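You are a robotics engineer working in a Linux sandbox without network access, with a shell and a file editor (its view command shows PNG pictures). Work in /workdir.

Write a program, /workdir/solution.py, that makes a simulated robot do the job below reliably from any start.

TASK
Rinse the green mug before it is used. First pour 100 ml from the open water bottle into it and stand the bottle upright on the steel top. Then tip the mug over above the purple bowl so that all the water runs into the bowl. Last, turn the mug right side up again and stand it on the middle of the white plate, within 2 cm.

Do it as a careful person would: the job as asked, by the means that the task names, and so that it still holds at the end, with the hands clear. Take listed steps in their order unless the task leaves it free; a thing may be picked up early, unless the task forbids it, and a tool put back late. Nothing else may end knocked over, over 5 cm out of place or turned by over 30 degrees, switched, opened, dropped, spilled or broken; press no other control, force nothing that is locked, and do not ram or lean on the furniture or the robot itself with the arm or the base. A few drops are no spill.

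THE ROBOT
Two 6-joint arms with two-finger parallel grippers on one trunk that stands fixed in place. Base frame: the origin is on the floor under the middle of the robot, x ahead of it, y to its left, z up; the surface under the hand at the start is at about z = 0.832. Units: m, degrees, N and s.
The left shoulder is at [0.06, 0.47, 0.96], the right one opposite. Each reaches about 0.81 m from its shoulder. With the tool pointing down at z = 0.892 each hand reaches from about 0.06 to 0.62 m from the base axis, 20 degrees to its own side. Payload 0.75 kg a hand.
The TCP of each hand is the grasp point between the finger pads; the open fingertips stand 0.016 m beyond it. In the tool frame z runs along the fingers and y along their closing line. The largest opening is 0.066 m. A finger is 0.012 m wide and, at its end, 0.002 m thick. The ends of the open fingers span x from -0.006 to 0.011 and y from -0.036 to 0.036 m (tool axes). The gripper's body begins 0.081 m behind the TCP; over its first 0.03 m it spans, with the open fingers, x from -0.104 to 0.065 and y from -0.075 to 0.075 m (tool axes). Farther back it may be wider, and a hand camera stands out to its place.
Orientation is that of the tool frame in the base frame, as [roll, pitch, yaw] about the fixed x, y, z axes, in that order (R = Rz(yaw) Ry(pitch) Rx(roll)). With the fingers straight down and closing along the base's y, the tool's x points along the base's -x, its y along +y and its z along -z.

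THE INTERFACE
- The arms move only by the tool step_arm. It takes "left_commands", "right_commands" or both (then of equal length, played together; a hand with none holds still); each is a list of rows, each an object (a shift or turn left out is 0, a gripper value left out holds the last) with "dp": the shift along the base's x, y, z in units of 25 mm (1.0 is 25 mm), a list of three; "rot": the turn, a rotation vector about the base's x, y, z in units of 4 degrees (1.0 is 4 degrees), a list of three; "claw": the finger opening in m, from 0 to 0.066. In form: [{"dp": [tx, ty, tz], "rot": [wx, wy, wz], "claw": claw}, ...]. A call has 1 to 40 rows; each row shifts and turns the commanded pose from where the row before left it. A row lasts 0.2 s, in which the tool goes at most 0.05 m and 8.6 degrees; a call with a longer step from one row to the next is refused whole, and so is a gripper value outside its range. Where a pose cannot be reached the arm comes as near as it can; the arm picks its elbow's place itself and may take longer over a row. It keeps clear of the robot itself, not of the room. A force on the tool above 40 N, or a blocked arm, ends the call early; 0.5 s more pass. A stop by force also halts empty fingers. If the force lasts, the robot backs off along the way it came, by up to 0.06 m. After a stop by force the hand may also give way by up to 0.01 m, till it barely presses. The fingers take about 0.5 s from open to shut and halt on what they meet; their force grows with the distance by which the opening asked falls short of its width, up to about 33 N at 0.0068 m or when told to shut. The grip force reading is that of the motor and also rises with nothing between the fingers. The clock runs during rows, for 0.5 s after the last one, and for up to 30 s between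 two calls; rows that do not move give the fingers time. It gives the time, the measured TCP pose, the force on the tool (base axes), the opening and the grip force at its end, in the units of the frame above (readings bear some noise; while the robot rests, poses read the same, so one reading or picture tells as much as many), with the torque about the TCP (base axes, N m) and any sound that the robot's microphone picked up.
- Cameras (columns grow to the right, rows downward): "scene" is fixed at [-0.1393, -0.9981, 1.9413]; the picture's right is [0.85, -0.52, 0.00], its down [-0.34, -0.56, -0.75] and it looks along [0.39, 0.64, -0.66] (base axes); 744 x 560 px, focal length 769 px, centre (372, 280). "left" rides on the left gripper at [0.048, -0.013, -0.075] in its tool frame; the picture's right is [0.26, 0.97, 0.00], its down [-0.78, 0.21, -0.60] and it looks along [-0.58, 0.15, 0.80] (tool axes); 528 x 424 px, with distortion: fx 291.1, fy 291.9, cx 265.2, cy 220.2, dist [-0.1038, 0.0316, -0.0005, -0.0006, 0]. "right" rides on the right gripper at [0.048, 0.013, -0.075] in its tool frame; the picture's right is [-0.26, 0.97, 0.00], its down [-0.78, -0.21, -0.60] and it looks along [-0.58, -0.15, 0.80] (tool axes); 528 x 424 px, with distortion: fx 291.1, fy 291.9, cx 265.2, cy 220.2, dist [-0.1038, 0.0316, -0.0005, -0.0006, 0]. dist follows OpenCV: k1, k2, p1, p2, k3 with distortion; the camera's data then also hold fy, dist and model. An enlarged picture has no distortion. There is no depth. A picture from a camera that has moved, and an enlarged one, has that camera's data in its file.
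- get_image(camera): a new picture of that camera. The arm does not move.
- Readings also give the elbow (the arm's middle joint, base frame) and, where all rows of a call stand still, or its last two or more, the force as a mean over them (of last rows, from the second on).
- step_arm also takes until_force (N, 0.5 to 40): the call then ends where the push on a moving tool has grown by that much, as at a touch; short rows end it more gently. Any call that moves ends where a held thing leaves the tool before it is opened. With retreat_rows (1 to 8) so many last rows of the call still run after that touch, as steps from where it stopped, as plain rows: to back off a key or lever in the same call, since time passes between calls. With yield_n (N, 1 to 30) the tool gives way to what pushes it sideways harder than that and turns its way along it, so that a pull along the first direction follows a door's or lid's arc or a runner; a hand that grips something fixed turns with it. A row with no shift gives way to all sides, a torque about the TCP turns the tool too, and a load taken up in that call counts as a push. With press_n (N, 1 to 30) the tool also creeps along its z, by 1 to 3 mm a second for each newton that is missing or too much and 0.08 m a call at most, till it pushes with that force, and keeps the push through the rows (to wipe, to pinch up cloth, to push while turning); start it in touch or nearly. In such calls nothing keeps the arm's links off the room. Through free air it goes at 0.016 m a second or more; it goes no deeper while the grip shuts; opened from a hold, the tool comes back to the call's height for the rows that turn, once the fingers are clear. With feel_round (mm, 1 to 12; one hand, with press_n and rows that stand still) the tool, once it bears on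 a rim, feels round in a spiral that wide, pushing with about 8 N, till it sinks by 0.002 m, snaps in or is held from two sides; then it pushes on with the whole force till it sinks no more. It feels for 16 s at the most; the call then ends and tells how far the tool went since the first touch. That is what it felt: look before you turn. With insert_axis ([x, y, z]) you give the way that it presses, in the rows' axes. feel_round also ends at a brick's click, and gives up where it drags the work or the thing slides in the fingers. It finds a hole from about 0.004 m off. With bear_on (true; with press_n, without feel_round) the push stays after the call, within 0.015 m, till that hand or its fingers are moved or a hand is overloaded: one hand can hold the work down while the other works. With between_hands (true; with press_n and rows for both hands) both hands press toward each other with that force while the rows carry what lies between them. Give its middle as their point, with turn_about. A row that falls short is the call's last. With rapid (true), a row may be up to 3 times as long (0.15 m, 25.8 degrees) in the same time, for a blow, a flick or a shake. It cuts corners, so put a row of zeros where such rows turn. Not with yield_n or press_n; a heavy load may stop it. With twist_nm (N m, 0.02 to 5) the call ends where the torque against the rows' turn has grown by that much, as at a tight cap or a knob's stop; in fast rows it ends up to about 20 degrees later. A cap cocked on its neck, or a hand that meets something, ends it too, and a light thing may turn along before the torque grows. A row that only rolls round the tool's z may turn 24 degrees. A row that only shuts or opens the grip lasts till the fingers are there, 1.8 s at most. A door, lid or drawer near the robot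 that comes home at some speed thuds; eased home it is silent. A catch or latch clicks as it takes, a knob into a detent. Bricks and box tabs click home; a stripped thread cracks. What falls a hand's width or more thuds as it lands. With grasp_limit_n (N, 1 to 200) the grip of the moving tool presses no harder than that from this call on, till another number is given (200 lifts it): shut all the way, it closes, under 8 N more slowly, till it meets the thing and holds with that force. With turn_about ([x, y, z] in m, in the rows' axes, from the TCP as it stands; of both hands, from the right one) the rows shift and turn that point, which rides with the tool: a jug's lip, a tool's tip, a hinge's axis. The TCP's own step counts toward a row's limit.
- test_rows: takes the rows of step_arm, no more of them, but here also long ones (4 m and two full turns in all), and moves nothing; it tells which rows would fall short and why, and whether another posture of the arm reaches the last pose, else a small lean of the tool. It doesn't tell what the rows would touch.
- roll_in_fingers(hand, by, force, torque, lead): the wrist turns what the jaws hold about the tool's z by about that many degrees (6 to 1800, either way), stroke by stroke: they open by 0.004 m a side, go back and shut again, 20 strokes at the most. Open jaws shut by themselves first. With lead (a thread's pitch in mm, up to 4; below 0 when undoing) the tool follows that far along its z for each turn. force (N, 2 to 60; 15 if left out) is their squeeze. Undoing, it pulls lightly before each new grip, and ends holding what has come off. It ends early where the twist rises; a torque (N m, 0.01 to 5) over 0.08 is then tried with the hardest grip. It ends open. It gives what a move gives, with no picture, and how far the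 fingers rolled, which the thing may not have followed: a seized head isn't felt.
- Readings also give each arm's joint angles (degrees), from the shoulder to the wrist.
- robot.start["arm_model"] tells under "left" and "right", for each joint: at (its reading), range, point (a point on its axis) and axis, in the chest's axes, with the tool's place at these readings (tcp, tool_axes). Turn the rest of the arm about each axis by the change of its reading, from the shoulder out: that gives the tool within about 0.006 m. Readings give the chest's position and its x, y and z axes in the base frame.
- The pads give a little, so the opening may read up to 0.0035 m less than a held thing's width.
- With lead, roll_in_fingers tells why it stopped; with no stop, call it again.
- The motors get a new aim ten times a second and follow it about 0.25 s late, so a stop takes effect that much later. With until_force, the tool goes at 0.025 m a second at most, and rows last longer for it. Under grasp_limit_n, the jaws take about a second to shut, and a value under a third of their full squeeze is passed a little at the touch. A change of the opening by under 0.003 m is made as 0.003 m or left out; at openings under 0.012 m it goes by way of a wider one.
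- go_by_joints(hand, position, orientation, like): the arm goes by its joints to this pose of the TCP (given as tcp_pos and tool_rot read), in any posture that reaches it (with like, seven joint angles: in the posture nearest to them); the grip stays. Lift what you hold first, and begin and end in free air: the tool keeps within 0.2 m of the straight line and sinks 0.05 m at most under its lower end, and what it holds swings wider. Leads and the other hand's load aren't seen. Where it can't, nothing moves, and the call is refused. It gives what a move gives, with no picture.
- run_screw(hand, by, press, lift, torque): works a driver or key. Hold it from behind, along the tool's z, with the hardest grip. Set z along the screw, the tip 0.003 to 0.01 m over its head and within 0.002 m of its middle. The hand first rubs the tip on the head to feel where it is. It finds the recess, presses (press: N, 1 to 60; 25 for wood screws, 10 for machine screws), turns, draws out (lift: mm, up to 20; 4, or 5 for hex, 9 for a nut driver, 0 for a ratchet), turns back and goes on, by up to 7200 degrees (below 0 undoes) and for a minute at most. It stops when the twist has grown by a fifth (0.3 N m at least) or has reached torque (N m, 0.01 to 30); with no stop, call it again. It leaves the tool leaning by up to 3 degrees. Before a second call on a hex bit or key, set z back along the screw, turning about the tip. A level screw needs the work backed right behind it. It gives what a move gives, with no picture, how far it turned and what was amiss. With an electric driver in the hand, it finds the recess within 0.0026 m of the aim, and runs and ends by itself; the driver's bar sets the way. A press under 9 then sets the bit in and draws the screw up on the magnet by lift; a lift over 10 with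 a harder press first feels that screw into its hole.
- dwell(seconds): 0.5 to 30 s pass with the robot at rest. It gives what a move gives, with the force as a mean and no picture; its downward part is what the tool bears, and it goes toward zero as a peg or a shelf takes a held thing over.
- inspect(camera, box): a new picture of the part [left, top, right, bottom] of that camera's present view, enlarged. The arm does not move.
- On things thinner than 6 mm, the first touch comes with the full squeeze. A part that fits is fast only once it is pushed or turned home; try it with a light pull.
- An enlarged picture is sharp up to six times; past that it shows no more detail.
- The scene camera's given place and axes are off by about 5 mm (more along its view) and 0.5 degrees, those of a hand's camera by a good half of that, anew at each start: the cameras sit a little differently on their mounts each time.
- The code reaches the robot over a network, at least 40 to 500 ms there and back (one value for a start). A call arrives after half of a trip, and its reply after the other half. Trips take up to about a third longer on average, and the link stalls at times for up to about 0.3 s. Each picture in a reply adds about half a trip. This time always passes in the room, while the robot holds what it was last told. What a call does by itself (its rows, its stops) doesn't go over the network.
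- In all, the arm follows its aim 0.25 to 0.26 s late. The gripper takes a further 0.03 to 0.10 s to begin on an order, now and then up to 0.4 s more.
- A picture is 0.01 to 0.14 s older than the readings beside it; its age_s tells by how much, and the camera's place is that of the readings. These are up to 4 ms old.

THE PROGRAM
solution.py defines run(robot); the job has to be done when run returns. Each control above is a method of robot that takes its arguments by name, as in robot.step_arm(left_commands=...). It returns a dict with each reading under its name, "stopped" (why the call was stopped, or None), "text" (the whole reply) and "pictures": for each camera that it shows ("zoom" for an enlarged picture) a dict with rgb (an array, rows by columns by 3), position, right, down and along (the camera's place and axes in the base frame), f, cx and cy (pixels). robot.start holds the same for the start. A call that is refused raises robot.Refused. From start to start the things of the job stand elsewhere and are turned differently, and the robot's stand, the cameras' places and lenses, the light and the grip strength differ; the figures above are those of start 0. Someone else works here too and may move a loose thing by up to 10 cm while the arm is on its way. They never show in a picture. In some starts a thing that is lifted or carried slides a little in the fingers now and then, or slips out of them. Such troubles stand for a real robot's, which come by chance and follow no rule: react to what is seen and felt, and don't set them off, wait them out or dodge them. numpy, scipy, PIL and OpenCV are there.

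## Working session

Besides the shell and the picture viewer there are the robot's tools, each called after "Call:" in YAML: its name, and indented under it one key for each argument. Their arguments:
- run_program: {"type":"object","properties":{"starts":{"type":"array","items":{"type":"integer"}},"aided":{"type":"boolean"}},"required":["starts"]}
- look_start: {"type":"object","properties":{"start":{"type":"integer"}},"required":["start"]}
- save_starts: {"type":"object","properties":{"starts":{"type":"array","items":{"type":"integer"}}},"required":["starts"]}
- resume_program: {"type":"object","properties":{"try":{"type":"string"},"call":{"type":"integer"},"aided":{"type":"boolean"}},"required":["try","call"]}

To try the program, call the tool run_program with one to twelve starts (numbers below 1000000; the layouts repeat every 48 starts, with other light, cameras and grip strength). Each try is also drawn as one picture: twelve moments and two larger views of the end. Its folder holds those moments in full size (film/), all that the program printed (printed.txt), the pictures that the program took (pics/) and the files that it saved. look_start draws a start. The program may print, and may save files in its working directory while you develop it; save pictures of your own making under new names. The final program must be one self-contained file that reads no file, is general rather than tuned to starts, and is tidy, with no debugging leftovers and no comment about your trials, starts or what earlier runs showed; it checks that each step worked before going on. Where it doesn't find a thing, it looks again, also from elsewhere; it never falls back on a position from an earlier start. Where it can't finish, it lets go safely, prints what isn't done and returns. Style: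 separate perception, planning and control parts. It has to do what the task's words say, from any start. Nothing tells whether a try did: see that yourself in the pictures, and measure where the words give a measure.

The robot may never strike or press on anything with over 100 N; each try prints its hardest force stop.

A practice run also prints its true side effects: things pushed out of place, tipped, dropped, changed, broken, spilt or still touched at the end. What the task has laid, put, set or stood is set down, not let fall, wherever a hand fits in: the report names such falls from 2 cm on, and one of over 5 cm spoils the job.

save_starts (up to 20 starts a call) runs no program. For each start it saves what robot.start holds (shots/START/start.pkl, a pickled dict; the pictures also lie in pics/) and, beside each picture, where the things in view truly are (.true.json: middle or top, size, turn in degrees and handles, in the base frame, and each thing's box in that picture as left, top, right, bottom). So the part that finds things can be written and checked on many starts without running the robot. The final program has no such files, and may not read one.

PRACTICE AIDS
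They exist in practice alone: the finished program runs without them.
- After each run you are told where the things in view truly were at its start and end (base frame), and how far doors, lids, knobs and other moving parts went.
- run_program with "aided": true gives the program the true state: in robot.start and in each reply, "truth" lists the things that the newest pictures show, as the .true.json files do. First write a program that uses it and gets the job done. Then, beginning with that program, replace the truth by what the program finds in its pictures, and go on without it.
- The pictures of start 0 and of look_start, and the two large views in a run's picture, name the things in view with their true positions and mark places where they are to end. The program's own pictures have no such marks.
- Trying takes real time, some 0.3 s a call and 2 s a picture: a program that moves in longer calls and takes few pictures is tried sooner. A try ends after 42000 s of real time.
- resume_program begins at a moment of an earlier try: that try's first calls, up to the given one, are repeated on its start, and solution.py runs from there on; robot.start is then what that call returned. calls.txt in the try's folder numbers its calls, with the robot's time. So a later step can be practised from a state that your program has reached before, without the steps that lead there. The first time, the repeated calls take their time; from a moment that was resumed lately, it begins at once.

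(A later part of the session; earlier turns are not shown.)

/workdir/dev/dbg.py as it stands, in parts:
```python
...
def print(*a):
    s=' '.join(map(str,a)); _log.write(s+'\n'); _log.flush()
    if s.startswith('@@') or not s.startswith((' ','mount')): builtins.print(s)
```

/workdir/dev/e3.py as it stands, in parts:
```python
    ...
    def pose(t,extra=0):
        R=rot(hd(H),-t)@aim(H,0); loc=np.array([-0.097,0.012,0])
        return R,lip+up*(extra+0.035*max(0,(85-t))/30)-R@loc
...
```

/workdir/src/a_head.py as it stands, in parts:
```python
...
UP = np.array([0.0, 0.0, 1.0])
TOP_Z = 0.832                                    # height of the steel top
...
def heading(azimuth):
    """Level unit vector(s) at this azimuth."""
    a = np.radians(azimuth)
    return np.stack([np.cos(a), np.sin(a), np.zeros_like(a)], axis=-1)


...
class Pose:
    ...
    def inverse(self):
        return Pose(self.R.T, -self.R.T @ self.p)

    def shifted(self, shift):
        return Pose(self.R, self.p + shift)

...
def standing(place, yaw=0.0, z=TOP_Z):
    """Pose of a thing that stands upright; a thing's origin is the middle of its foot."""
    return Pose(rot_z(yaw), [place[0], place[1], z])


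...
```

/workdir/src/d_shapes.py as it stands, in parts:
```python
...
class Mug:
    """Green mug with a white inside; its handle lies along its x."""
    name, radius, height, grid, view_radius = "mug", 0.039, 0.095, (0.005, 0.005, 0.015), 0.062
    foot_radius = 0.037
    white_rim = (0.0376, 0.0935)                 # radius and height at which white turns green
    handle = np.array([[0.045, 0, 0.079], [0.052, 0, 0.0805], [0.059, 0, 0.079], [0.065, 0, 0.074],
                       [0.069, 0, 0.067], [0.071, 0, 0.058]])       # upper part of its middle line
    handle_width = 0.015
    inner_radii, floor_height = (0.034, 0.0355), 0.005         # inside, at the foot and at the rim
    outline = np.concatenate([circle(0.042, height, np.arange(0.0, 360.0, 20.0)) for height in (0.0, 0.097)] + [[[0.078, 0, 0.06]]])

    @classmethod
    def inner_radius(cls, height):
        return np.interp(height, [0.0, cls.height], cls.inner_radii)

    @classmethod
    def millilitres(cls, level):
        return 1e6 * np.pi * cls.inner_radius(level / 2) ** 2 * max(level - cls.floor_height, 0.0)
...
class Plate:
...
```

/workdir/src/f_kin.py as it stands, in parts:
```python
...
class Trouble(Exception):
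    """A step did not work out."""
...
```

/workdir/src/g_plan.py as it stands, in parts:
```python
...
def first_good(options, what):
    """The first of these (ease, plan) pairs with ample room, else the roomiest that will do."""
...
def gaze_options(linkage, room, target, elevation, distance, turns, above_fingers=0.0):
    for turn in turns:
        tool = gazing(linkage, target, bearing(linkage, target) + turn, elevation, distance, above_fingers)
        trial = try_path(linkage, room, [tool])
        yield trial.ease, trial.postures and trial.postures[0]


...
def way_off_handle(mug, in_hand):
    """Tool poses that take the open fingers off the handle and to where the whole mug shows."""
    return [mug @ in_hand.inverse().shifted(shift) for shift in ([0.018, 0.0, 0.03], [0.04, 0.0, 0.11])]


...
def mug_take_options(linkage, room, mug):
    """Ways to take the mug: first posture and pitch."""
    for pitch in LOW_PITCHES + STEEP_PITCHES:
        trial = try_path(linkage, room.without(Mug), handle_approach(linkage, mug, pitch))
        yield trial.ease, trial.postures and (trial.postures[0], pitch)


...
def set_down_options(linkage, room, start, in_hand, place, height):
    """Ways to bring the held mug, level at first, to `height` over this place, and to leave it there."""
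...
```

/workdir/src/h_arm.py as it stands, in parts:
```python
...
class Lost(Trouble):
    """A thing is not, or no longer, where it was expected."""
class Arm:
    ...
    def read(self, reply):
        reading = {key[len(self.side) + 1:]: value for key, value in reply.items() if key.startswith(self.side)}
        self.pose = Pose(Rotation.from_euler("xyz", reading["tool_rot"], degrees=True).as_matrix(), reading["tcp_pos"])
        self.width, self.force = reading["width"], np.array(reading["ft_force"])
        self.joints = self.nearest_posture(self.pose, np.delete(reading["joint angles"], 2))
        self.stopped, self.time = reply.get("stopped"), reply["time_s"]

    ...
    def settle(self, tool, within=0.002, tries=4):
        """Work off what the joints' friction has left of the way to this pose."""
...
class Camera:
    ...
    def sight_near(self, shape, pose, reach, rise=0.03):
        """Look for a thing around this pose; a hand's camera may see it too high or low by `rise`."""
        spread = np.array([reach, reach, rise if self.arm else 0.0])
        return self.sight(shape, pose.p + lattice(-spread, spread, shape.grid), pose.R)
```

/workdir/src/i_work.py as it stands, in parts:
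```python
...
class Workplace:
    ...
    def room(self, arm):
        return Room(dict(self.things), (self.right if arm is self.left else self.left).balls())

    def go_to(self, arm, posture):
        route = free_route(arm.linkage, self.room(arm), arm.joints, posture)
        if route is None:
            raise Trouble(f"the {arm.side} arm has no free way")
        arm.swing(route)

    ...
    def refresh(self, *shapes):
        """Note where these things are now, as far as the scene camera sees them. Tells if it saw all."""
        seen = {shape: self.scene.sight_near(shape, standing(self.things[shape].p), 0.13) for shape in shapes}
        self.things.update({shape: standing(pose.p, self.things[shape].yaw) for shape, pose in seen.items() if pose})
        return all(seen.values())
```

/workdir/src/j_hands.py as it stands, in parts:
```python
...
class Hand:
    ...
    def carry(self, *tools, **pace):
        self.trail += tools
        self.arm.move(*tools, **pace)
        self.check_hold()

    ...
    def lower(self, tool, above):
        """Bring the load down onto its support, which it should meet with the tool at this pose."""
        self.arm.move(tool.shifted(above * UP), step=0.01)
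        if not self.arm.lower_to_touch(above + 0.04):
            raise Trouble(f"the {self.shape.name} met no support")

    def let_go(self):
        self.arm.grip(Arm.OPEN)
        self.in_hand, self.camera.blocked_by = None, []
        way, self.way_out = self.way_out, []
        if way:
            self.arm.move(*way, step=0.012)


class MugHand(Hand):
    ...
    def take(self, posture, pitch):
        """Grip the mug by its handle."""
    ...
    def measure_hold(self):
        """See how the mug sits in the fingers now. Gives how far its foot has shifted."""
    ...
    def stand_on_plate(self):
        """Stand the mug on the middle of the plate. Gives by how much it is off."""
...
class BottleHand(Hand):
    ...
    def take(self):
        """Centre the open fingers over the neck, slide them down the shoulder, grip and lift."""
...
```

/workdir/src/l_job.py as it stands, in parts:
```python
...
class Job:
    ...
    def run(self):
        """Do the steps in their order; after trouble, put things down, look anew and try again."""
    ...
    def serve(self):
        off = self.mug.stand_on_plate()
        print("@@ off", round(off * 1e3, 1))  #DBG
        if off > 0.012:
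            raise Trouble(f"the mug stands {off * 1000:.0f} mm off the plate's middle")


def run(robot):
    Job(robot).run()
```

```bash
cd /workdir && cat src/j_hands.py src/k_pour.py src/l_job.py; cat dev/build.py dev/dbg.py
```

```text
# ======================================================================================
# Control: handling the mug and the bottle
# ======================================================================================

class Hand:
    """An arm that takes one thing, carries it and sets it down."""
    shape = None
    HELD_WIDTHS = SQUEEZE = None

    def __init__(self, work, arm):
        self.work, self.arm, self.camera, self.linkage = work, arm, arm.camera, arm.linkage
        self.in_hand = None                      # pose of the held thing in the tool frame
        self.taken_from = None                   # the thing's pose when it was gripped
        self.trail = []                          # tool poses through which it was carried since
        self.way_out = []                        # tool poses that lead from here to free air

    def room(self):
        return self.work.room(self.arm)

    def close_in(self, seen, approach, sight, tolerances):
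        """Go through the tool poses `approach(seen)`, looking and aiming anew at each of them."""
        for stage, tolerance in enumerate(tolerances):
            for attempt in range(4):
                if stage or attempt:
                    tools = approach(seen)
                    self.way_out = tools[max(stage - 1, 0)::-1]
                    self.arm.move(tools[stage], step=0.012)
                    self.arm.settle(tools[stage], within=0.6 * tolerance)
                now = sight(seen, stage)
                if now is None or now.gap(seen)[0] > (0.03 if stage else 0.06):
                    raise Lost(f"the {self.shape.name} is not where it was")
                seen = now
                print("  stage", stage, "off", (approach(seen)[stage].p - self.arm.pose.p) * 1e3, round(self.arm.pose.gap(approach(seen)[stage])[1], 1))  #DBG
                if self.arm.pose.gap(approach(seen)[stage])[0] < tolerance:
                    break
        return seen

    def grip(self, seen):
        in_hand = self.arm.pose.inverse() @ seen
        self.arm.grip(0.0, self.SQUEEZE)
        print("  gripped", self.arm.width)  #DBG
        self.in_hand, self.taken_from, self.trail = in_hand, seen, []
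        self.check_hold()

    def check_hold(self):
        if not self.HELD_WIDTHS[0] < self.arm.width < self.HELD_WIDTHS[1]:
            raise Lost(f"the {self.shape.name} is not in the fingers")

    def carry(self, *tools, **pace):
        self.trail += tools
        self.arm.move(*tools, **pace)
        self.check_hold()

    def way_back(self):
        """The trail backwards, from where the tool is to above the place the load came from."""
        remoteness = [np.dot(self.arm.pose.gap(tool), [1.0, 0.002]) for tool in self.trail]
        return self.trail[int(np.argmin(remoteness))::-1] if self.trail else []

    def lower(self, tool, above):
        """Bring the load down onto its support, which it should meet with the tool at this pose."""
        self.arm.move(tool.shifted(above * UP), step=0.01)
        if not self.arm.lower_to_touch(above + 0.04):
            raise Trouble(f"the {self.shape.name} met no support")

    def let_go(self):
        self.arm.grip(Arm.OPEN)
        self.in_hand, self.camera.blocked_by = None, []
        way, self.way_out = self.way_out, []
        if way:
            self.arm.move(*way, step=0.012)


class MugHand(Hand):
    shape, HELD_WIDTHS, SQUEEZE = Mug, (0.005, 0.02), 200.0
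    error = np.zeros(3)                          # of the arm's readings, as last found at the mug

    def sight(self, expected, stage):
        """The mug's pose, handle and all. From the later stages only a part of it shows."""
        if stage < 2:
            body = self.camera.sight_near(Mug, expected, 0.035 if stage else 0.07)
            view = body and self.camera.look_closely(body(0.08 * UP), 0.085)
            guess, leeway = body and handle_yaw(view, body), (0.003, 1.0)
        else:
            view, guess, leeway = self.camera.look_closely(expected(0.08 * UP), 0.085), expected, (0.005, 1.5)
        if guess is None:
            return None
        fit = refine(view, Mug, guess, *leeway, with_handle=True)
        print("  handle", fit.value.p, round(fit.value.yaw, 1), to_rotvec(fit.value.R @ rot_z(-fit.value.yaw)).round(1), round(fit.support, 2), (fit.spread * [1e3, 1e3, 1e3, 1, 1, 1]).round(1))  #DBG
        draw(view, Mug.edges(view, fit.value) + Mug.handle_edges(view, fit.value), "handle")  #DBG
        return fit.value if fit.support > 0.45 else None

    def find_handle(self):
        """Look down on the mug to learn how it is turned."""
        mug = self.work.things[Mug]
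        options = gaze_options(self.linkage, self.room(), mug(0.09 * UP), 76.0, 0.27, (35.0, 60.0, 20.0, -35.0), 9.0)
        self.work.go_to(self.arm, first_good(options, "look at the mug"))
        seen = self.sight(mug, 0)
        if seen is None:
            raise Lost("the mug or its handle does not show")
        self.work.things[Mug] = standing(mug.p, seen.yaw, mug.p[2])

    def take(self, posture, pitch):
        """Grip the mug by its handle."""
        mug = self.work.things[Mug]

        def sight(expected, stage):
            seen = self.sight(expected, stage)
            return seen if seen and abs(wrap(seen.yaw - mug.yaw)) < 25.0 else None

        self.work.go_to(self.arm, posture)
        seen = self.close_in(mug, lambda pose: handle_approach(self.linkage, pose, pitch), sight, (0.06, 0.012, 0.006, 0.0035))
        self.error = np.clip(seen.p - mug.p, -0.02, 0.02)
        self.grip(seen)

    def lift(self, height):
        self.carry(self.arm.pose.shifted(height * UP), step=0.008)
        self.measure_hold()

    def measure_hold(self):
        """See how the mug sits in the fingers now. Gives how far its foot has shifted."""
        self.check_hold()
        self.camera.blocked_by = []
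        view = self.camera.look_closely(self.arm.pose(self.in_hand(0.07 * UP)), 0.085)
        in_hand = held_mug(view, self.arm.pose, self.in_hand)
        if in_hand is None:
            raise Lost("the mug does not show in the fingers")
        before, self.in_hand, self.camera.blocked_by = self.in_hand, in_hand, [in_hand(Mug.outline)]
        return before.gap(in_hand)[0]

    def set_down(self, mug, above):
        """Stand the held mug at this pose, let go and back off."""
        self.lower(mug @ self.in_hand.inverse(), above)
        self.way_out = way_off_handle(self.arm.pose @ self.in_hand, self.in_hand)
        self.let_go()

    def move_to(self, goal):
        """Take the mug from above and stand it at another place on the top."""
        mug = self.work.things[Mug]
        posture, pitch, lift = first_good(mug_move_options(self.linkage, self.room(), mug, goal), "move the mug")
        self.take(posture, pitch)
        self.lift(lift)
        target = Pose(rot_z(goal.yaw - self.taken_from.yaw) @ self.taken_from.R, goal.p + self.error)
        hover = target.shifted(lift * UP) @ self.in_hand.inverse()
        self.carry(hover)
        self.measure_hold()
        self.set_down(target, 0.02)
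        self.work.things[Mug] = goal

    def put_back(self):
        """Stand the mug where it was taken."""
        way = self.way_back()
        if way:
            self.arm.move(*way)
        self.set_down(self.taken_from, 0.02)

    def bowl_now(self):
        """Where the bowl stands in this arm's readings, by the scene camera or else past the held mug."""
        known = self.work.things[Bowl].shifted(self.error)
        if self.work.refresh(Bowl):
            return self.work.things[Bowl].shifted(self.error)
        seen = self.camera.sight_near(Bowl, known, 0.13, rise=0.0)
        return seen and standing(seen(Bowl.height * UP), z=known.p[2])

    def empty(self):
        """Take the mug, turn it over above the bowl until it has drained, and turn it back."""
        arm, things = self.arm, self.work.things
        self.work.refresh(Mug)
        self.take(*first_good(rinse_options(self.linkage, self.room(), things[Mug]), "take the mug"))
        self.lift(0.04)
        bowl = self.bowl_now() or things[Bowl].shifted(self.error)
        for attempt in range(4):
            options = tip_options(self.linkage, self.room().having(Bowl, bowl), [arm.pose], self.in_hand, arm.joints)
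            _, way, tipping = first_good(options, "tip the mug over the bowl")
            self.carry(*way, step=0.015)
            swing = self.measure_hold()
            planned, bowl = bowl, self.bowl_now()
            if bowl is None:
                raise Lost("the bowl is not where it was")
            print("  bowl", planned.p, bowl.p, swing)  #DBG
            if planned.gap(bowl)[0] < 0.02 and swing < 0.008:
                break
        else:
            raise Lost("the bowl or the mug does not stay in its place")
        self.carry(*tipping[1:5], turn=5.0)
        self.carry(*tipping[5:], turn=2.5)
        arm.rest(3.0)
        self.measure_hold()
        tilt = (arm.pose @ self.in_hand).tilt
        print("@@ tipped", round(tilt), truth_of(self.arm.robot).get("mug"))  #DBG
        self.carry(*tipping[::-1])
        if tilt < 110.0:
            raise Trouble("the mug did not turn far enough")

    def stand_on_plate(self):
        """Stand the mug on the middle of the plate. Gives by how much it is off."""
        arm, things = self.arm, self.work.things
        if self.in_hand is None:
            self.take(*first_good(mug_take_options(self.linkage, self.room(), things[Mug]), "take the mug"))
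            self.lift(0.06)
        self.work.refresh(Plate)
        plate, well = things[Plate].shifted(self.error), Plate.well_height * UP
        way, yaw = first_good(set_down_options(self.linkage, self.room(), arm.joints, self.in_hand, plate.p + well, 0.08),
                              "reach the plate")
        self.carry(*way)
        for attempt in range(6):
            self.measure_hold()
            plate = self.camera.sight_near(Plate, plate, 0.13, rise=0.015)
            if plate is None or abs(plate.p[2] - TOP_Z) > 0.04:
                raise Lost("the plate is not where it was")
            goal = plate @ Pose(rot_z(yaw), well)
            off = goal.inverse()((arm.pose @ self.in_hand).p)
            print("  over plate", off * 1e3)  #DBG
            if np.hypot(*off[:2]) < 0.004 and off[2] < 0.045:
                break
            hover = goal @ Pose(p=(0.03 if np.hypot(*off[:2]) < 0.035 else 0.07) * UP) @ self.in_hand.inverse()
            self.carry(hover, step=0.012)
            arm.settle(hover)
        self.set_down(goal, 0.015)
        things[Mug] = standing(things[Plate].p, yaw, TOP_Z + Plate.well_height)
        mug = self.camera.sight_near(Mug, goal, 0.05)
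        plate = mug and self.camera.sight_near(Plate, plate, 0.05)
        if plate is None:
            raise Lost("the mug does not show on the plate")
        return float(np.hypot(*plate.inverse()(mug.p)[:2]))


class BottleHand(Hand):
    shape, HELD_WIDTHS, SQUEEZE = Bottle, (0.045, 0.0645), 9.0

    def sight(self, expected, stage):
        view = self.camera.look_closely(expected(Bottle.ring), 0.04 if stage else 0.085)
        return bottle_from_aside(view, expected, 0.03 if stage else 0.07)

    def take(self):
        """Centre the open fingers over the neck, slide them down the shoulder, grip and lift."""
        posture, azimuth = first_good(bottle_options(self.linkage, self.room()), "take the bottle")
        self.work.go_to(self.arm, posture)
        seen = self.close_in(self.work.things[Bottle], lambda pose: bottle_approach(pose, azimuth), self.sight, (0.06, 0.012, 0.0025))
        tools = bottle_approach(seen, azimuth)
        self.way_out = tools[-2::-1]
        self.arm.move(tools[-1], step=0.008)
        self.arm.settle(tools[-1], within=0.003, tries=2)
        self.grip(standing(seen.p, azimuth, seen.p[2]))
        self.carry(self.arm.pose.shifted(BOTTLE_LIFT * UP), step=0.008)

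    def put_back(self):
        """Right the bottle, stand it where it was taken and check that it stands."""
        way = self.way_back()
        if way:
            self.arm.move(*way)
            self.arm.settle(way[-1], within=0.004)
        self.lower(self.taken_from @ self.in_hand.inverse(), 0.015)
        bottle, tool = self.arm.pose @ self.in_hand, self.arm.pose
        self.way_out = [tool.shifted(-0.03 * tool.axis + 0.01 * UP), bottle_approach(bottle, bottle.yaw)[0]]
        self.let_go()
        if self.sight(standing(bottle.p, z=bottle.p[2]), 0) is None:
            raise Lost("the bottle does not show upright")


# ======================================================================================
# Control: pouring
# ======================================================================================

class Pouring:
    """The right hand tilts the bottle while the left hand's camera watches its mouth and the water."""
    TARGET, ENOUGH = 100.0, 96.0                 # ml
    DRY_TILT = 45.0                              # nothing runs out up to here

    def __init__(self, work, hand, millilitres):
        self.work, self.hand, self.arm, self.camera = work, hand, hand.arm, work.left.camera
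        self.millilitres = millilitres
        self.aim = work.things[Mug]              # the mug's place as the right arm reads it
        self.mug = self.camera.sight_near(Mug, standing(self.aim.p), 0.06)
        if self.mug is None:
            raise Lost("the mug is not where it was")
        self.plan = first_good(pour_options(hand.linkage, hand.room(), [self.arm.pose], self.arm.joints), "pour")[1]
        self.tilt, self.gauge = 0.0, None

    def run(self):
        self.lead_up()
        tilt, rate = self.pour()
        for _ in range(8):
            if self.millilitres >= self.ENOUGH:
                return
            tilt, rate = self.top_up(tilt, rate)
        raise Trouble("the water does not run")

    def tool_at(self, tilt):
        lip_height = np.interp(tilt, POUR_TILTS, self.plan.lip_heights)
        return pour_pose(self.aim, self.plan.ahead, tilt, lip_height) @ self.hand.in_hand.inverse()

    def look(self):
        """A picture of the mug and the bottle's mouth, if the mug still stands where it did."""
        view = self.camera.look_closely(self.mug(0.105 * UP), 0.068)
        fit = refine(view, Mug, self.mug, 0.003, 0.3)
        if fit.support < 0.45 or fit.value.gap(self.mug)[0] > 0.004:
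            raise Lost("the mug was moved")
        return view

    def expected_bottle(self):
        """The bottle's pose as the left camera should see it."""
        return self.mug @ Pose(p=-self.aim.p) @ self.arm.pose @ self.hand.in_hand

    def aim_by(self, bottle):
        """Correct the aim by where the left camera sees the bottle. Gives the size of the correction."""
        miss = self.mug.R.T @ (bottle(Bottle.ring) - self.expected_bottle()(Bottle.ring))
        print("  aim", round(self.tilt, 1), miss * 1e3)  #DBG
        self.aim = self.aim.shifted(-miss)
        return np.linalg.norm(miss)

    def lead_up(self):
        """Bring the bottle, tilted but not running, to where its mouth is seen over the mug."""
        self.hand.carry(self.tool_at(0.0), step=0.015)
        self.look()
        self.hand.carry(*map(self.tool_at, (10.0, 20.0, 30.0, 40.0, self.DRY_TILT)), step=0.015, turn=4.0)
        self.tilt = self.DRY_TILT
        for _ in range(4):
            self.arm.settle(self.tool_at(self.tilt), within=0.004)
            bottle = self.camera.sight_near(Bottle, self.expected_bottle(), 0.06)
            if bottle is None:
                raise Lost("the bottle's mouth does not show")
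            if self.aim_by(bottle) < 0.005:
                break
        self.hand.trail += map(self.tool_at, POUR_TILTS[POUR_TILTS > self.DRY_TILT])
        self.gauge = WaterGauge(self.look(), self.mug)

    def tilt_to(self, tilt):
        self.tilt = tilt
        self.arm.move(self.tool_at(tilt), step=0.02, turn=8.0)
        self.hand.check_hold()

    def pour(self):
        """Tilt on as long as the flow is too thin, and stop it just short of the target.

        Gives the last tilt and the flow at that tilt."""
        readings, tilt, rate = [], self.DRY_TILT + 4.0, 0.0
        try:
            while tilt < POUR_TILTS[-1]:
                before = self.arm.time
                self.tilt_to(tilt)
                view = self.look()
                fit = refine(view, Bottle, self.expected_bottle(), 0.004, 3.0)
                if fit.support > 0.6:
                    self.aim_by(fit.value)
                held = self.gauge.millilitres(view)
                print("  pour", self.arm.time, round(tilt, 1), held and round(held, 1), round(self.gauge.step, 3), round(fit.support, 2), round(rate, 1))  #DBG
                if held is None and not readings:
                    tilt += np.interp(tilt, [70.0, 82.0], [2.5, 1.3])
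                    continue
                if held is None:
                    break
                readings = (readings or [(before - 1.0, self.millilitres)]) + [(self.arm.time, held)]
                rate, held = trend(readings)
                cycle = self.arm.time - before
                if held + rate * 1.1 * cycle >= self.TARGET:
                    break
                if rate < np.clip((self.TARGET - held) / 5.0, 3.0, 8.0):
                    tilt += np.interp(tilt, [70.0, 85.0], [1.4, 0.6])
        finally:
            self.tilt_to(max(self.tilt - 14.0, self.DRY_TILT))
        self.measure()
        return tilt, max(rate, 2.0)

    def top_up(self, tilt, rate):
        """Let the water run for as long as the missing amount takes."""
        before, resting = self.millilitres, self.tool_at(self.tilt)
        seconds = min((self.TARGET - before) / rate, 5.0)
        running = self.tool_at(min(tilt, POUR_TILTS[-1]))
        self.arm.follow(glide(self.arm.pose, running, turn=4.0) + [running] * int(seconds / 0.2) + glide(running, resting, turn=8.0))
        self.measure()
        flow = (self.millilitres - before) / seconds
        return (tilt + 1.0, rate) if flow < 0.6 * rate else (tilt, flow)

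    def measure(self):
        """Read the gauge once the water is calm."""
        self.arm.rest(2.5)
        self.millilitres = self.gauge.millilitres(self.look()) or self.millilitres
        print("@@ measured", round(self.millilitres, 1), round(self.gauge.step, 3), round(self.gauge.level * 1e3, 2))  #DBG


def trend(readings, span=3.5):
    """Slope and last value of a line through the newest of these (time, value) readings."""
    times, values = np.array(readings).T
    newest = np.arange(len(times)) >= min(np.searchsorted(times, times[-1] - span), len(times) - 3)
    slope, last = np.polyfit(times[newest] - times[-1], values[newest], 1)
    return max(float(slope), 0.0), float(last)


# ======================================================================================
# Control: the job
# ======================================================================================

class Job:
    ATTEMPTS = 5

    def __init__(self, robot):
        self.work = Workplace(robot)
        self.mug, self.bottle = MugHand(self.work, self.work.left), BottleHand(self.work, self.work.right)
        self.millilitres = 0.0
        self.steps = [("pour 100 ml into the mug", self.fill), ("stand the bottle on the top", self.stand_bottle),
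                      ("empty the mug into the bowl", self.mug.empty), ("stand the mug on the plate", self.serve)]

    def run(self):
        """Do the steps in their order; after trouble, put things down, look anew and try again."""
        failures, looked = 0, False
        while self.steps and failures < self.ATTEMPTS:
            try:
                if not looked:
                    self.work.survey()
                    self.mug.find_handle()
                    looked = True
                self.steps[0][1]()
                self.steps.pop(0)
                failures = 0
            except (Trouble, self.work.left.robot.Refused) as trouble:
                print(f"Trouble while trying to {self.steps[0][0]}: {trouble}")
                failures, looked = failures + 1, False
                self.withdraw()
        self.withdraw()
        print("Not done: " + "; ".join(name for name, _ in self.steps) if self.steps else "The job is done.")

    def withdraw(self):
        """Put down what the hands hold and take them clear of the things."""
        for hand in (self.bottle, self.mug):
            for action in (hand.put_back if hand.in_hand else None, hand.let_go, partial(self.work.go_home, hand.arm)):
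                try:
                    if action:
                        action()
                except (Trouble, hand.arm.robot.Refused) as trouble:
                    print(f"Trouble while withdrawing the {hand.arm.side} hand: {trouble}")

    def fill(self):
        work, left = self.work, self.work.left
        linkages = left.linkage, work.right.linkage
        if filling_ease(*linkages, work.room(left), work.things[Mug]) < 0.6:
            self.mug.move_to(first_good(filling_place_options(*linkages, work.room(left)), "a place for filling the mug"))
        work.go_to(left, first_good(watch_options(left.linkage, work.room(left)), "watch the mug"))
        work.refresh(Mug, Plate, Bowl)
        self.bottle.take()
        pouring = Pouring(work, self.bottle, self.millilitres)
        try:
            pouring.run()
        finally:
            self.millilitres = pouring.millilitres

    def stand_bottle(self):
        if self.bottle.in_hand:
            self.bottle.put_back()
        self.work.go_home(self.work.right)

    def serve(self):
        off = self.mug.stand_on_plate()
        print("@@ off", round(off * 1e3, 1))  #DBG
        if off > 0.012:
            raise Trouble(f"the mug stands {off * 1000:.0f} mm off the plate's middle")


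def run(robot):
    Job(robot).run()
import sys,glob
final='--final' in sys.argv; extra=[a for a in sys.argv[1:] if a!='--final']
text=''.join(open(f).read() for f in sorted(glob.glob('/workdir/src/*.py')))
if final: text=''.join(l for l in text.splitlines(True) if '#DBG' not in l)
else: text+='\n\n'+open('/workdir/dev/dbg.py').read()
for f in extra: text+='\n\n'+open(f).read()
open('/workdir/solution.py','w').write(text); compile(text,'solution.py','exec'); print(len(text.splitlines()),'lines')
np.set_printoptions(precision=4,suppress=True,linewidth=200)
_N=[0]
def draw(view,edges,tag):
    im=np.ascontiguousarray(view.rgb[:,:,::-1].astype(np.uint8))
    im[view.free<.5]//=2
    for e in edges:
        ok=np.broadcast_to(e.in_sight,len(e.points))
        for u,k in zip(view.project(e.points),ok):
            if k and np.abs(u).max()<3000: cv2.circle(im,(int(u[0]*8-4),int(u[1]*8-4)),6,(0,0,255),-1,cv2.LINE_AA,3)
    _N[0]+=1; cv2.imwrite('d%03d_%s.jpg'%(_N[0],tag),im)
def truth_of(robot,*names,camera='scene'):
    T={t['name'].split()[-1]:t for t in robot.get_image(camera=camera).get('truth',[])}
    for n in names: print('   TRUTH',{k:v for k,v in T.get(n,{}).items() if k not in('box',)})
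    return T
import builtins
_log=open('log.txt','w')
def print(*a):
    s=' '.join(map(str,a)); _log.write(s+'\n'); _log.flush()
    if s.startswith('@@') or not s.startswith((' ','mount')): builtins.print(s)
```

```bash
cd /workdir && ls runs/024_start7 | head -120 | tr '\n' ' '; echo; grep -n "plate\|plan" runs/024_start7/log.txt | head -40; tail -5 runs/024_start7/calls.txt
```

```text
calls.txt d001_bottle.jpg d002_mug.jpg d003_plate.jpg d004_bowl.jpg d005_mug.jpg d006_handle.jpg d007_mug.jpg d008_handle.jpg d009_mug.jpg d010_handle.jpg d011_handle.jpg d012_handle.jpg d013_held.jpg d014_held.jpg d015_mug.jpg d016_plate.jpg d017_bowl.jpg d018_mug.jpg d019_bottle.jpg d020_bottle.jpg d021_mug.jpg d022_mug.jpg d023_handle.jpg d024_mug.jpg d025_handle.jpg d026_handle.jpg d027_handle.jpg d028_handle.jpg d029_held.jpg d030_bowl.jpg d031_held.jpg d032_bowl.jpg d033_held.jpg d034_plate.jpg d035_held.jpg d036_plate.jpg d037_plate.jpg d038_bottle.jpg d039_mug.jpg d040_plate.jpg d041_bowl.jpg d042_mug.jpg d043_handle.jpg d044_mug.jpg d045_handle.jpg d046_mug.jpg d047_handle.jpg d048_handle.jpg d049_handle.jpg d050_handle.jpg d051_held.jpg d052_plate.jpg d053_held.jpg d054_plate.jpg d055_plate.jpg d056_bottle.jpg d057_mug.jpg d058_plate.jpg d059_bowl.jpg d060_mug.jpg d061_handle.jpg d062_mug.jpg d063_handle.jpg d064_mug.jpg d065_handle.jpg d066_handle.jpg d067_handle.jpg d068_handle.jpg d069_held.jpg d070_plate.jpg d071_held.jpg d072_plate.jpg d073_bottle.jpg d074_mug.jpg d075_plate.jpg d076_bowl.jpg d077_mug.jpg d078_handle.jpg d079_mug.jpg d080_handle.jpg d081_mug.jpg d082_handle.jpg d083_handle.jpg d084_handle.jpg d085_held.jpg d086_plate.jpg d087_held.jpg d088_plate.jpg d089_bottle.jpg d090_mug.jpg d091_plate.jpg d092_bowl.jpg d093_mug.jpg d094_handle.jpg d095_mug.jpg d096_handle.jpg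 d097_mug.jpg d098_handle.jpg d099_handle.jpg d100_handle.jpg d101_held.jpg d102_plate.jpg d103_held.jpg d104_plate.jpg d105_plate.jpg film film.png log.txt pics printed.txt solution.py 
5:  sight scene plate 1.0 [ 0.458 -0.02   0.832] fit [ 0.4635 -0.0195  0.8324] 0.5 1.0 [0.1 0.4 0.4 0.1 0.1 4.8]
7:    plan look at the mug 4.16
11:    plan a place for filling the mug 0.96
12:    plan move the mug 1.69
33:    plan watch the mug 3.3
35:  sight scene plate 1.0 [ 0.4615 -0.0215  0.832 ] fit [ 0.4636 -0.0195  0.8324] 0.5 1.0 [0.1 0.4 0.4 0.1 0.1 4.8]
37:    plan take the bottle 0.96
52:    plan pour 1.03
123:    plan take the mug 1.09
145:    plan tip the mug over the bowl 1.09
151:  sight scene plate 0.99 [ 0.4616 -0.0215  0.832 ] fit [ 0.4636 -0.0195  0.8324] 0.5 0.94 [0.1 0.4 0.4 0.1 0.1 4.8]
152:    plan reach the plate 0.35
154:  sight left plate 0.4 [0.5863 0.0268 0.8109] fit [0.5818 0.0295 0.81  ] 0.1 0.03 [ 9.4  9.9 15.9  3.8  4.   6. ]
155:  sight left plate 0.26 [0.4183 0.0748 0.8409] fit [0.4199 0.0694 0.8412] 0.4 0.06 [12.2  9.3 15.3  3.7  3.8  6. ]
156:Trouble while trying to stand the mug on the plate: the plate is not where it was
161:  sight scene plate 1.0 [ 0.458 -0.02   0.832] fit [ 0.4635 -0.0195  0.8324] 0.5 1.0 [0.1 0.4 0.4 0.1 0.1 4.8]
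163:    plan look at the mug 4.19
167:    plan take the mug 1.49
188:  sight scene plate 1.0 [ 0.4615 -0.0215  0.832 ] fit [ 0.4636 -0.0195  0.8324] 0.6 1.0 [0.1 0.4 0.4 0.1 0.1 4.8]
189:    plan reach the plate 0.99
191:  sight left plate 0.41 [0.5854 0.0266 0.8105] fit [0.5812 0.0257 0.8077] 0.3 0.02 [ 9.8  9.8 16.2  3.8  4.   6. ]
192:  sight left plate 0.28 [0.4254 0.0826 0.8255] fit [0.4267 0.0796 0.8255] 0.2 0.07 [12.   9.5 15.   3.7  3.8  6. ]
193:Trouble while trying to stand the mug on the plate: the plate is not where it was
198:  sight scene plate 1.0 [ 0.458 -0.02   0.832] fit [ 0.4635 -0.0195  0.8324] 0.5 1.0 [0.1 0.4 0.4 0.1 0.1 4.8]
200:    plan look at the mug 4.18
204:    plan take the mug 1.49
225:  sight scene plate 1.0 [ 0.4615 -0.0215  0.832 ] fit [ 0.4636 -0.0195  0.8324] 0.6 1.0 [0.1 0.4 0.4 0.1 0.1 4.8]
226:    plan reach the plate 1.1
228:  sight left plate 0.39 [0.565 0.023 0.828] fit [0.5703 0.0205 0.8296] 0.2 0.03 [ 9.6  9.4 16.   3.8  4.   6. ]
229:Trouble while trying to stand the mug on the plate: the plate is not where it was
234:  sight scene plate 1.0 [ 0.458 -0.02   0.832] fit [ 0.4635 -0.0195  0.8324] 0.5 1.0 [0.1 0.4 0.4 0.1 0.1 4.8]
236:    plan look at the mug 4.17
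240:    plan take the mug 1.49
258:  sight scene plate 1.0 [ 0.4615 -0.0215  0.832 ] fit [ 0.4636 -0.0195  0.8324] 0.6 1.0 [0.1 0.4 0.4 0.1 0.1 4.8]
259:    plan reach the plate 1.06
261:  sight left plate 0.39 [0.5648 0.0229 0.828 ] fit [0.5676 0.0219 0.8289] 0.1 0.03 [ 9.3  9.7 16.   3.8  4.   6. ]
262:Trouble while trying to stand the mug on the plate: the plate is not where it was
267:  sight scene plate 1.0 [ 0.458 -0.02   0.832] fit [ 0.4635 -0.0195  0.8324] 0.5 1.0 [0.1 0.4 0.4 0.1 0.1 4.8]
269:    plan look at the mug 4.16
273:    plan take the mug 1.49
370 383.8 s step_arm
371 385.1 s step_arm
372 387.5 s go_by_joints
373 388.7 s step_arm
374 389.9 s step_arm
```

```bash
cd /workdir && python3 - <<'EOF'
import re
p='src/j_hands.py'; s=open(p).read()
a=s.index('    def stand_on_plate(self):'); b=s.index('class BottleHand')
s=s[:a]+'''    def stand_on_plate(self):
        """Bring the mug over the plate, lower it until it is seen to stand on the middle, and let go."""
        arm, things = self.arm, self.work.things
        if self.in_hand is None:
            self.take(*first_good(mug_take_options(self.linkage, self.room(), things[Mug]), "take the mug"))
            self.lift(0.06)
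        self.work.refresh(Plate)
        well = things[Plate](Plate.well_height * UP) + self.error
        way, yaw = first_good(set_down_options(self.linkage, self.room(), arm.joints, self.in_hand, well, 0.07), "reach the plate")
        self.carry(*way)
        touching = False
        for attempt in range(8):
            self.measure_hold()
            mug = arm.pose @ self.in_hand
            height = 0.0 if touching else mug.p[2] - well[2]
            miss = self.work.miss_on_plate(mug.shifted(-self.error), height)
            print("@@ over plate", round(height * 1e3), (miss * 1e3).round(1))  #DBG
            if touching and np.linalg.norm(miss) < 0.004 + 0.0005 * attempt:
                break
            well = mug.p - miss - height * UP
            goal = standing(well, yaw, well[2]) @ self.in_hand.inverse()
            hover = goal.shifted((0.025 if np.linalg.norm(miss) < 0.035 else 0.05) * UP)
            self.carry(arm.pose.shifted(max(hover.p[2] - arm.pose.p[2], 0.0) * UP), hover, step=0.012)
            arm.settle(hover)
            touching = np.linalg.norm(miss) < 0.012 and height < 0.04
            if touching:
                self.lower(goal, 0.015)
        else:
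            raise Trouble("the mug does not come to the plate's middle")
        things[Mug] = standing(things[Plate].p - Mug.middle * heading(yaw), yaw, TOP_Z + Plate.well_height)
        self.release()


'''+s[b:]
s=s.replace('''        self.lower(mug @ self.in_hand.inverse(), above)
        self.way_out = way_off_handle(self.arm.pose @ self.in_hand, self.in_hand)
        self.let_go()
''','''        self.lower(mug @ self.in_hand.inverse(), above)
        self.release()

    def release(self):
        self.way_out = way_off_handle(self.arm.pose @ self.in_hand, self.in_hand)
        self.let_go()
''')
open(p,'w').write(s)

p='src/d_shapes.py'; s=open(p).read()
s=s.replace('''    handle_width = 0.015
''','''    handle_width = 0.015
    middle = 0.009                               # from the axis, halfway to the middle of body and handle
''')
open(p,'w').write(s)

p='src/i_work.py'; s=open(p).read()
s=s.rstrip('\n')+'''

    def miss_on_plate(self, mug, height):
        """Level vector from the plate's middle to the mug's, which is about `height` above the well.

        One camera has to see both, so that its errors cancel: the scene camera or the right hand's."""
        lift = (Plate.well_height + height) * UP
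        for camera in (self.scene, self.right.camera):
            if camera.arm and not self.watching_plate():
                options = gaze_options(camera.arm.linkage, self.room(camera.arm), self.things[Plate].p, 62.0, 0.44,
                                       (0.0, 20.0, -20.0, 40.0, -40.0), above_fingers=12.0)
                self.go_to(camera.arm, first_good(options, "look at the plate"))
            plate = camera.sight_near(Plate, standing(self.things[Plate].p), 0.13)
            if plate and not camera.arm:
                plate = self.things[Plate] = standing(plate.p)
            seen = plate and camera.sight_near(Mug, plate @ standing(mug.p - self.things[Plate].p, z=lift[2]), 0.13)
            if seen:
                return plate.inverse()(seen.p) * [1, 1, 0] + Mug.middle * heading(mug.yaw)
        raise Lost("the mug and the plate do not show together")

    def watching_plate(self):
        return np.abs(self.right.joints - self.right.home).max() > 3.0
'''
open(p,'w').write(s)

p='src/l_job.py'; s=open(p).read()
a=s.index('    def serve(self):'); b=s.index('def run(robot):')
s=s[:a]+'''    def serve(self):
        self.mug.stand_on_plate()
        miss = np.linalg.norm(self.work.miss_on_plate(self.work.things[Mug], 0.0))
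        print("@@ off", round(miss * 1e3, 1))  #DBG
        if miss > 0.010:
            raise Trouble(f"the mug stands {miss * 1000:.0f} mm off the plate's middle")


'''+s[b:]
open(p,'w').write(s)
EOF
python3 dev/build.py
```

```text
1787 lines
```

Call:
run_program:
  starts: [7,8]
  aided: true

```text
start 7: the program ran to its end; ended at 331 s after 349 calls; force stops 0; side effects: none; picture: runs/025_start7/film.png
truly, at the start (base frame, m): sparkling water bottle middle [0.439, -0.342, 0.938], turned 85.0 degrees; mug middle [0.449, 0.295, 0.879], turned -90.0 degrees; steel draining top top [0.54, -0.01, 0.832], turned -90.0 degrees; purple mixing bowl middle [0.723, 0.259, 0.879], turned 9.0 degrees; dinner plate middle [0.468, -0.03, 0.844], turned -90.0 degrees; lid middle [0.48, -0.25, 0.838], turned -90.0 degrees
truly, at the end (base frame, m): sparkling water bottle middle [0.442, -0.337, 0.938], turned 85.0 degrees; mug middle [0.461, -0.03, 0.886], turned 158.0 degrees; steel draining top top [0.54, -0.01, 0.832], turned -90.0 degrees; purple mixing bowl middle [0.723, 0.259, 0.879], turned 9.0 degrees; dinner plate middle [0.468, -0.03, 0.844], turned -90.0 degrees; lid middle [0.48, -0.25, 0.838], turned -90.0 degrees
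truly, parts that move: tap spout turns from 0 (shut) to -50 (open) degrees: 0 at the start, 0 to 0 on the way, 0 at the end
@@ measured 97.5 0.155 31.46
@@ tipped 140 {'name': 'mug', 'centre': [0.688, 0.263, 1.086], 'size': [0.116, 0.078, 0.095], 'yaw': 169.0, 'tilt': 140, 'foot_top_z': [1.022, 1.149], 'handles': [[0.635, 0.268, 1.077]]}
@@ over plate 85 [-10.3  11.9   0. ]
@@ over plate 24 [ 0.2 -2.1  0. ]
@@ over plate 0 [-1.1 -8.8  0. ]
@@ over plate 0 [-0.  -7.1  0. ]
@@ over plate 0 [ -4.4 -17.4   0. ]
@@ over plate 27 [1.  0.6 0. ]
@@ over plate 0 [ 2.  21.2  0. ]
Trouble while trying to stand the mug on the plate: the mug and the plate do not show together
@@ over plate 74 [-11.1   7.2   0. ]
@@ over plate 26 [-0.1  1.   0. ]
@@ over plate 0 [ 0.4 -1.9  0. ]
@@ off 2.6
The job is done.

start 8: the program ran to its end; ended at 390 s after 357 calls; force stops 0; side effects: none; picture: runs/025_start8/film.png
truly, at the start (base frame, m): sparkling water bottle middle [0.421, -0.334, 0.938], turned 98.0 degrees; mug middle [0.287, 0.18, 0.879], turned -90.0 degrees; steel draining top top [0.54, -0.01, 0.832], turned -90.0 degrees; purple mixing bowl middle [0.724, 0.272, 0.879], turned -99.0 degrees; dinner plate middle [0.364, -0.049, 0.844], turned 7.0 degrees; lid middle [0.48, -0.25, 0.838], turned -90.0 degrees
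truly, at the end (base frame, m): sparkling water bottle middle [0.428, -0.34, 0.938], turned 93.0 degrees; mug middle [0.368, -0.042, 0.886], turned 149.0 degrees; steel draining top top [0.54, -0.01, 0.832], turned -90.0 degrees; purple mixing bowl middle [0.724, 0.272, 0.879], turned -99.0 degrees; dinner plate middle [0.364, -0.049, 0.844], turned 7.0 degrees; lid middle [0.48, -0.25, 0.838], turned -90.0 degrees
@@ measured 98.3 0.172 31.68
Trouble while trying to empty the mug into the bowl: found no way to tip the mug over the bowl
Trouble while withdrawing the left hand: the left arm cannot follow its path
Trouble while trying to empty the mug into the bowl: found no way to tip the mug over the bowl
Trouble while withdrawing the left hand: the left arm cannot follow its path
Trouble while trying to empty the mug into the bowl: found no way to tip the mug over the bowl
Trouble while withdrawing the left hand: the left arm cannot follow its path
@@ tipped 136 {'name': 'mug', 'centre': [0.705, 0.282, 1.103], 'size': [0.116, 0.078, 0.095], 'yaw': 177.0, 'tilt': 135, 'foot_top_z': [1.038, 1.168], 'handles': [[0.652, 0.29, 1.093]]}
Trouble while trying to stand the mug on the plate: the mug and the plate do not show together
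@@ over plate 60 [5.5 9.4 0. ]
@@ over plate 24 [ 2.5 -0.2  0. ]
@@ over plate 0 [ 2.8 -1.5  0. ]
@@ off 8.9
The job is done.
```

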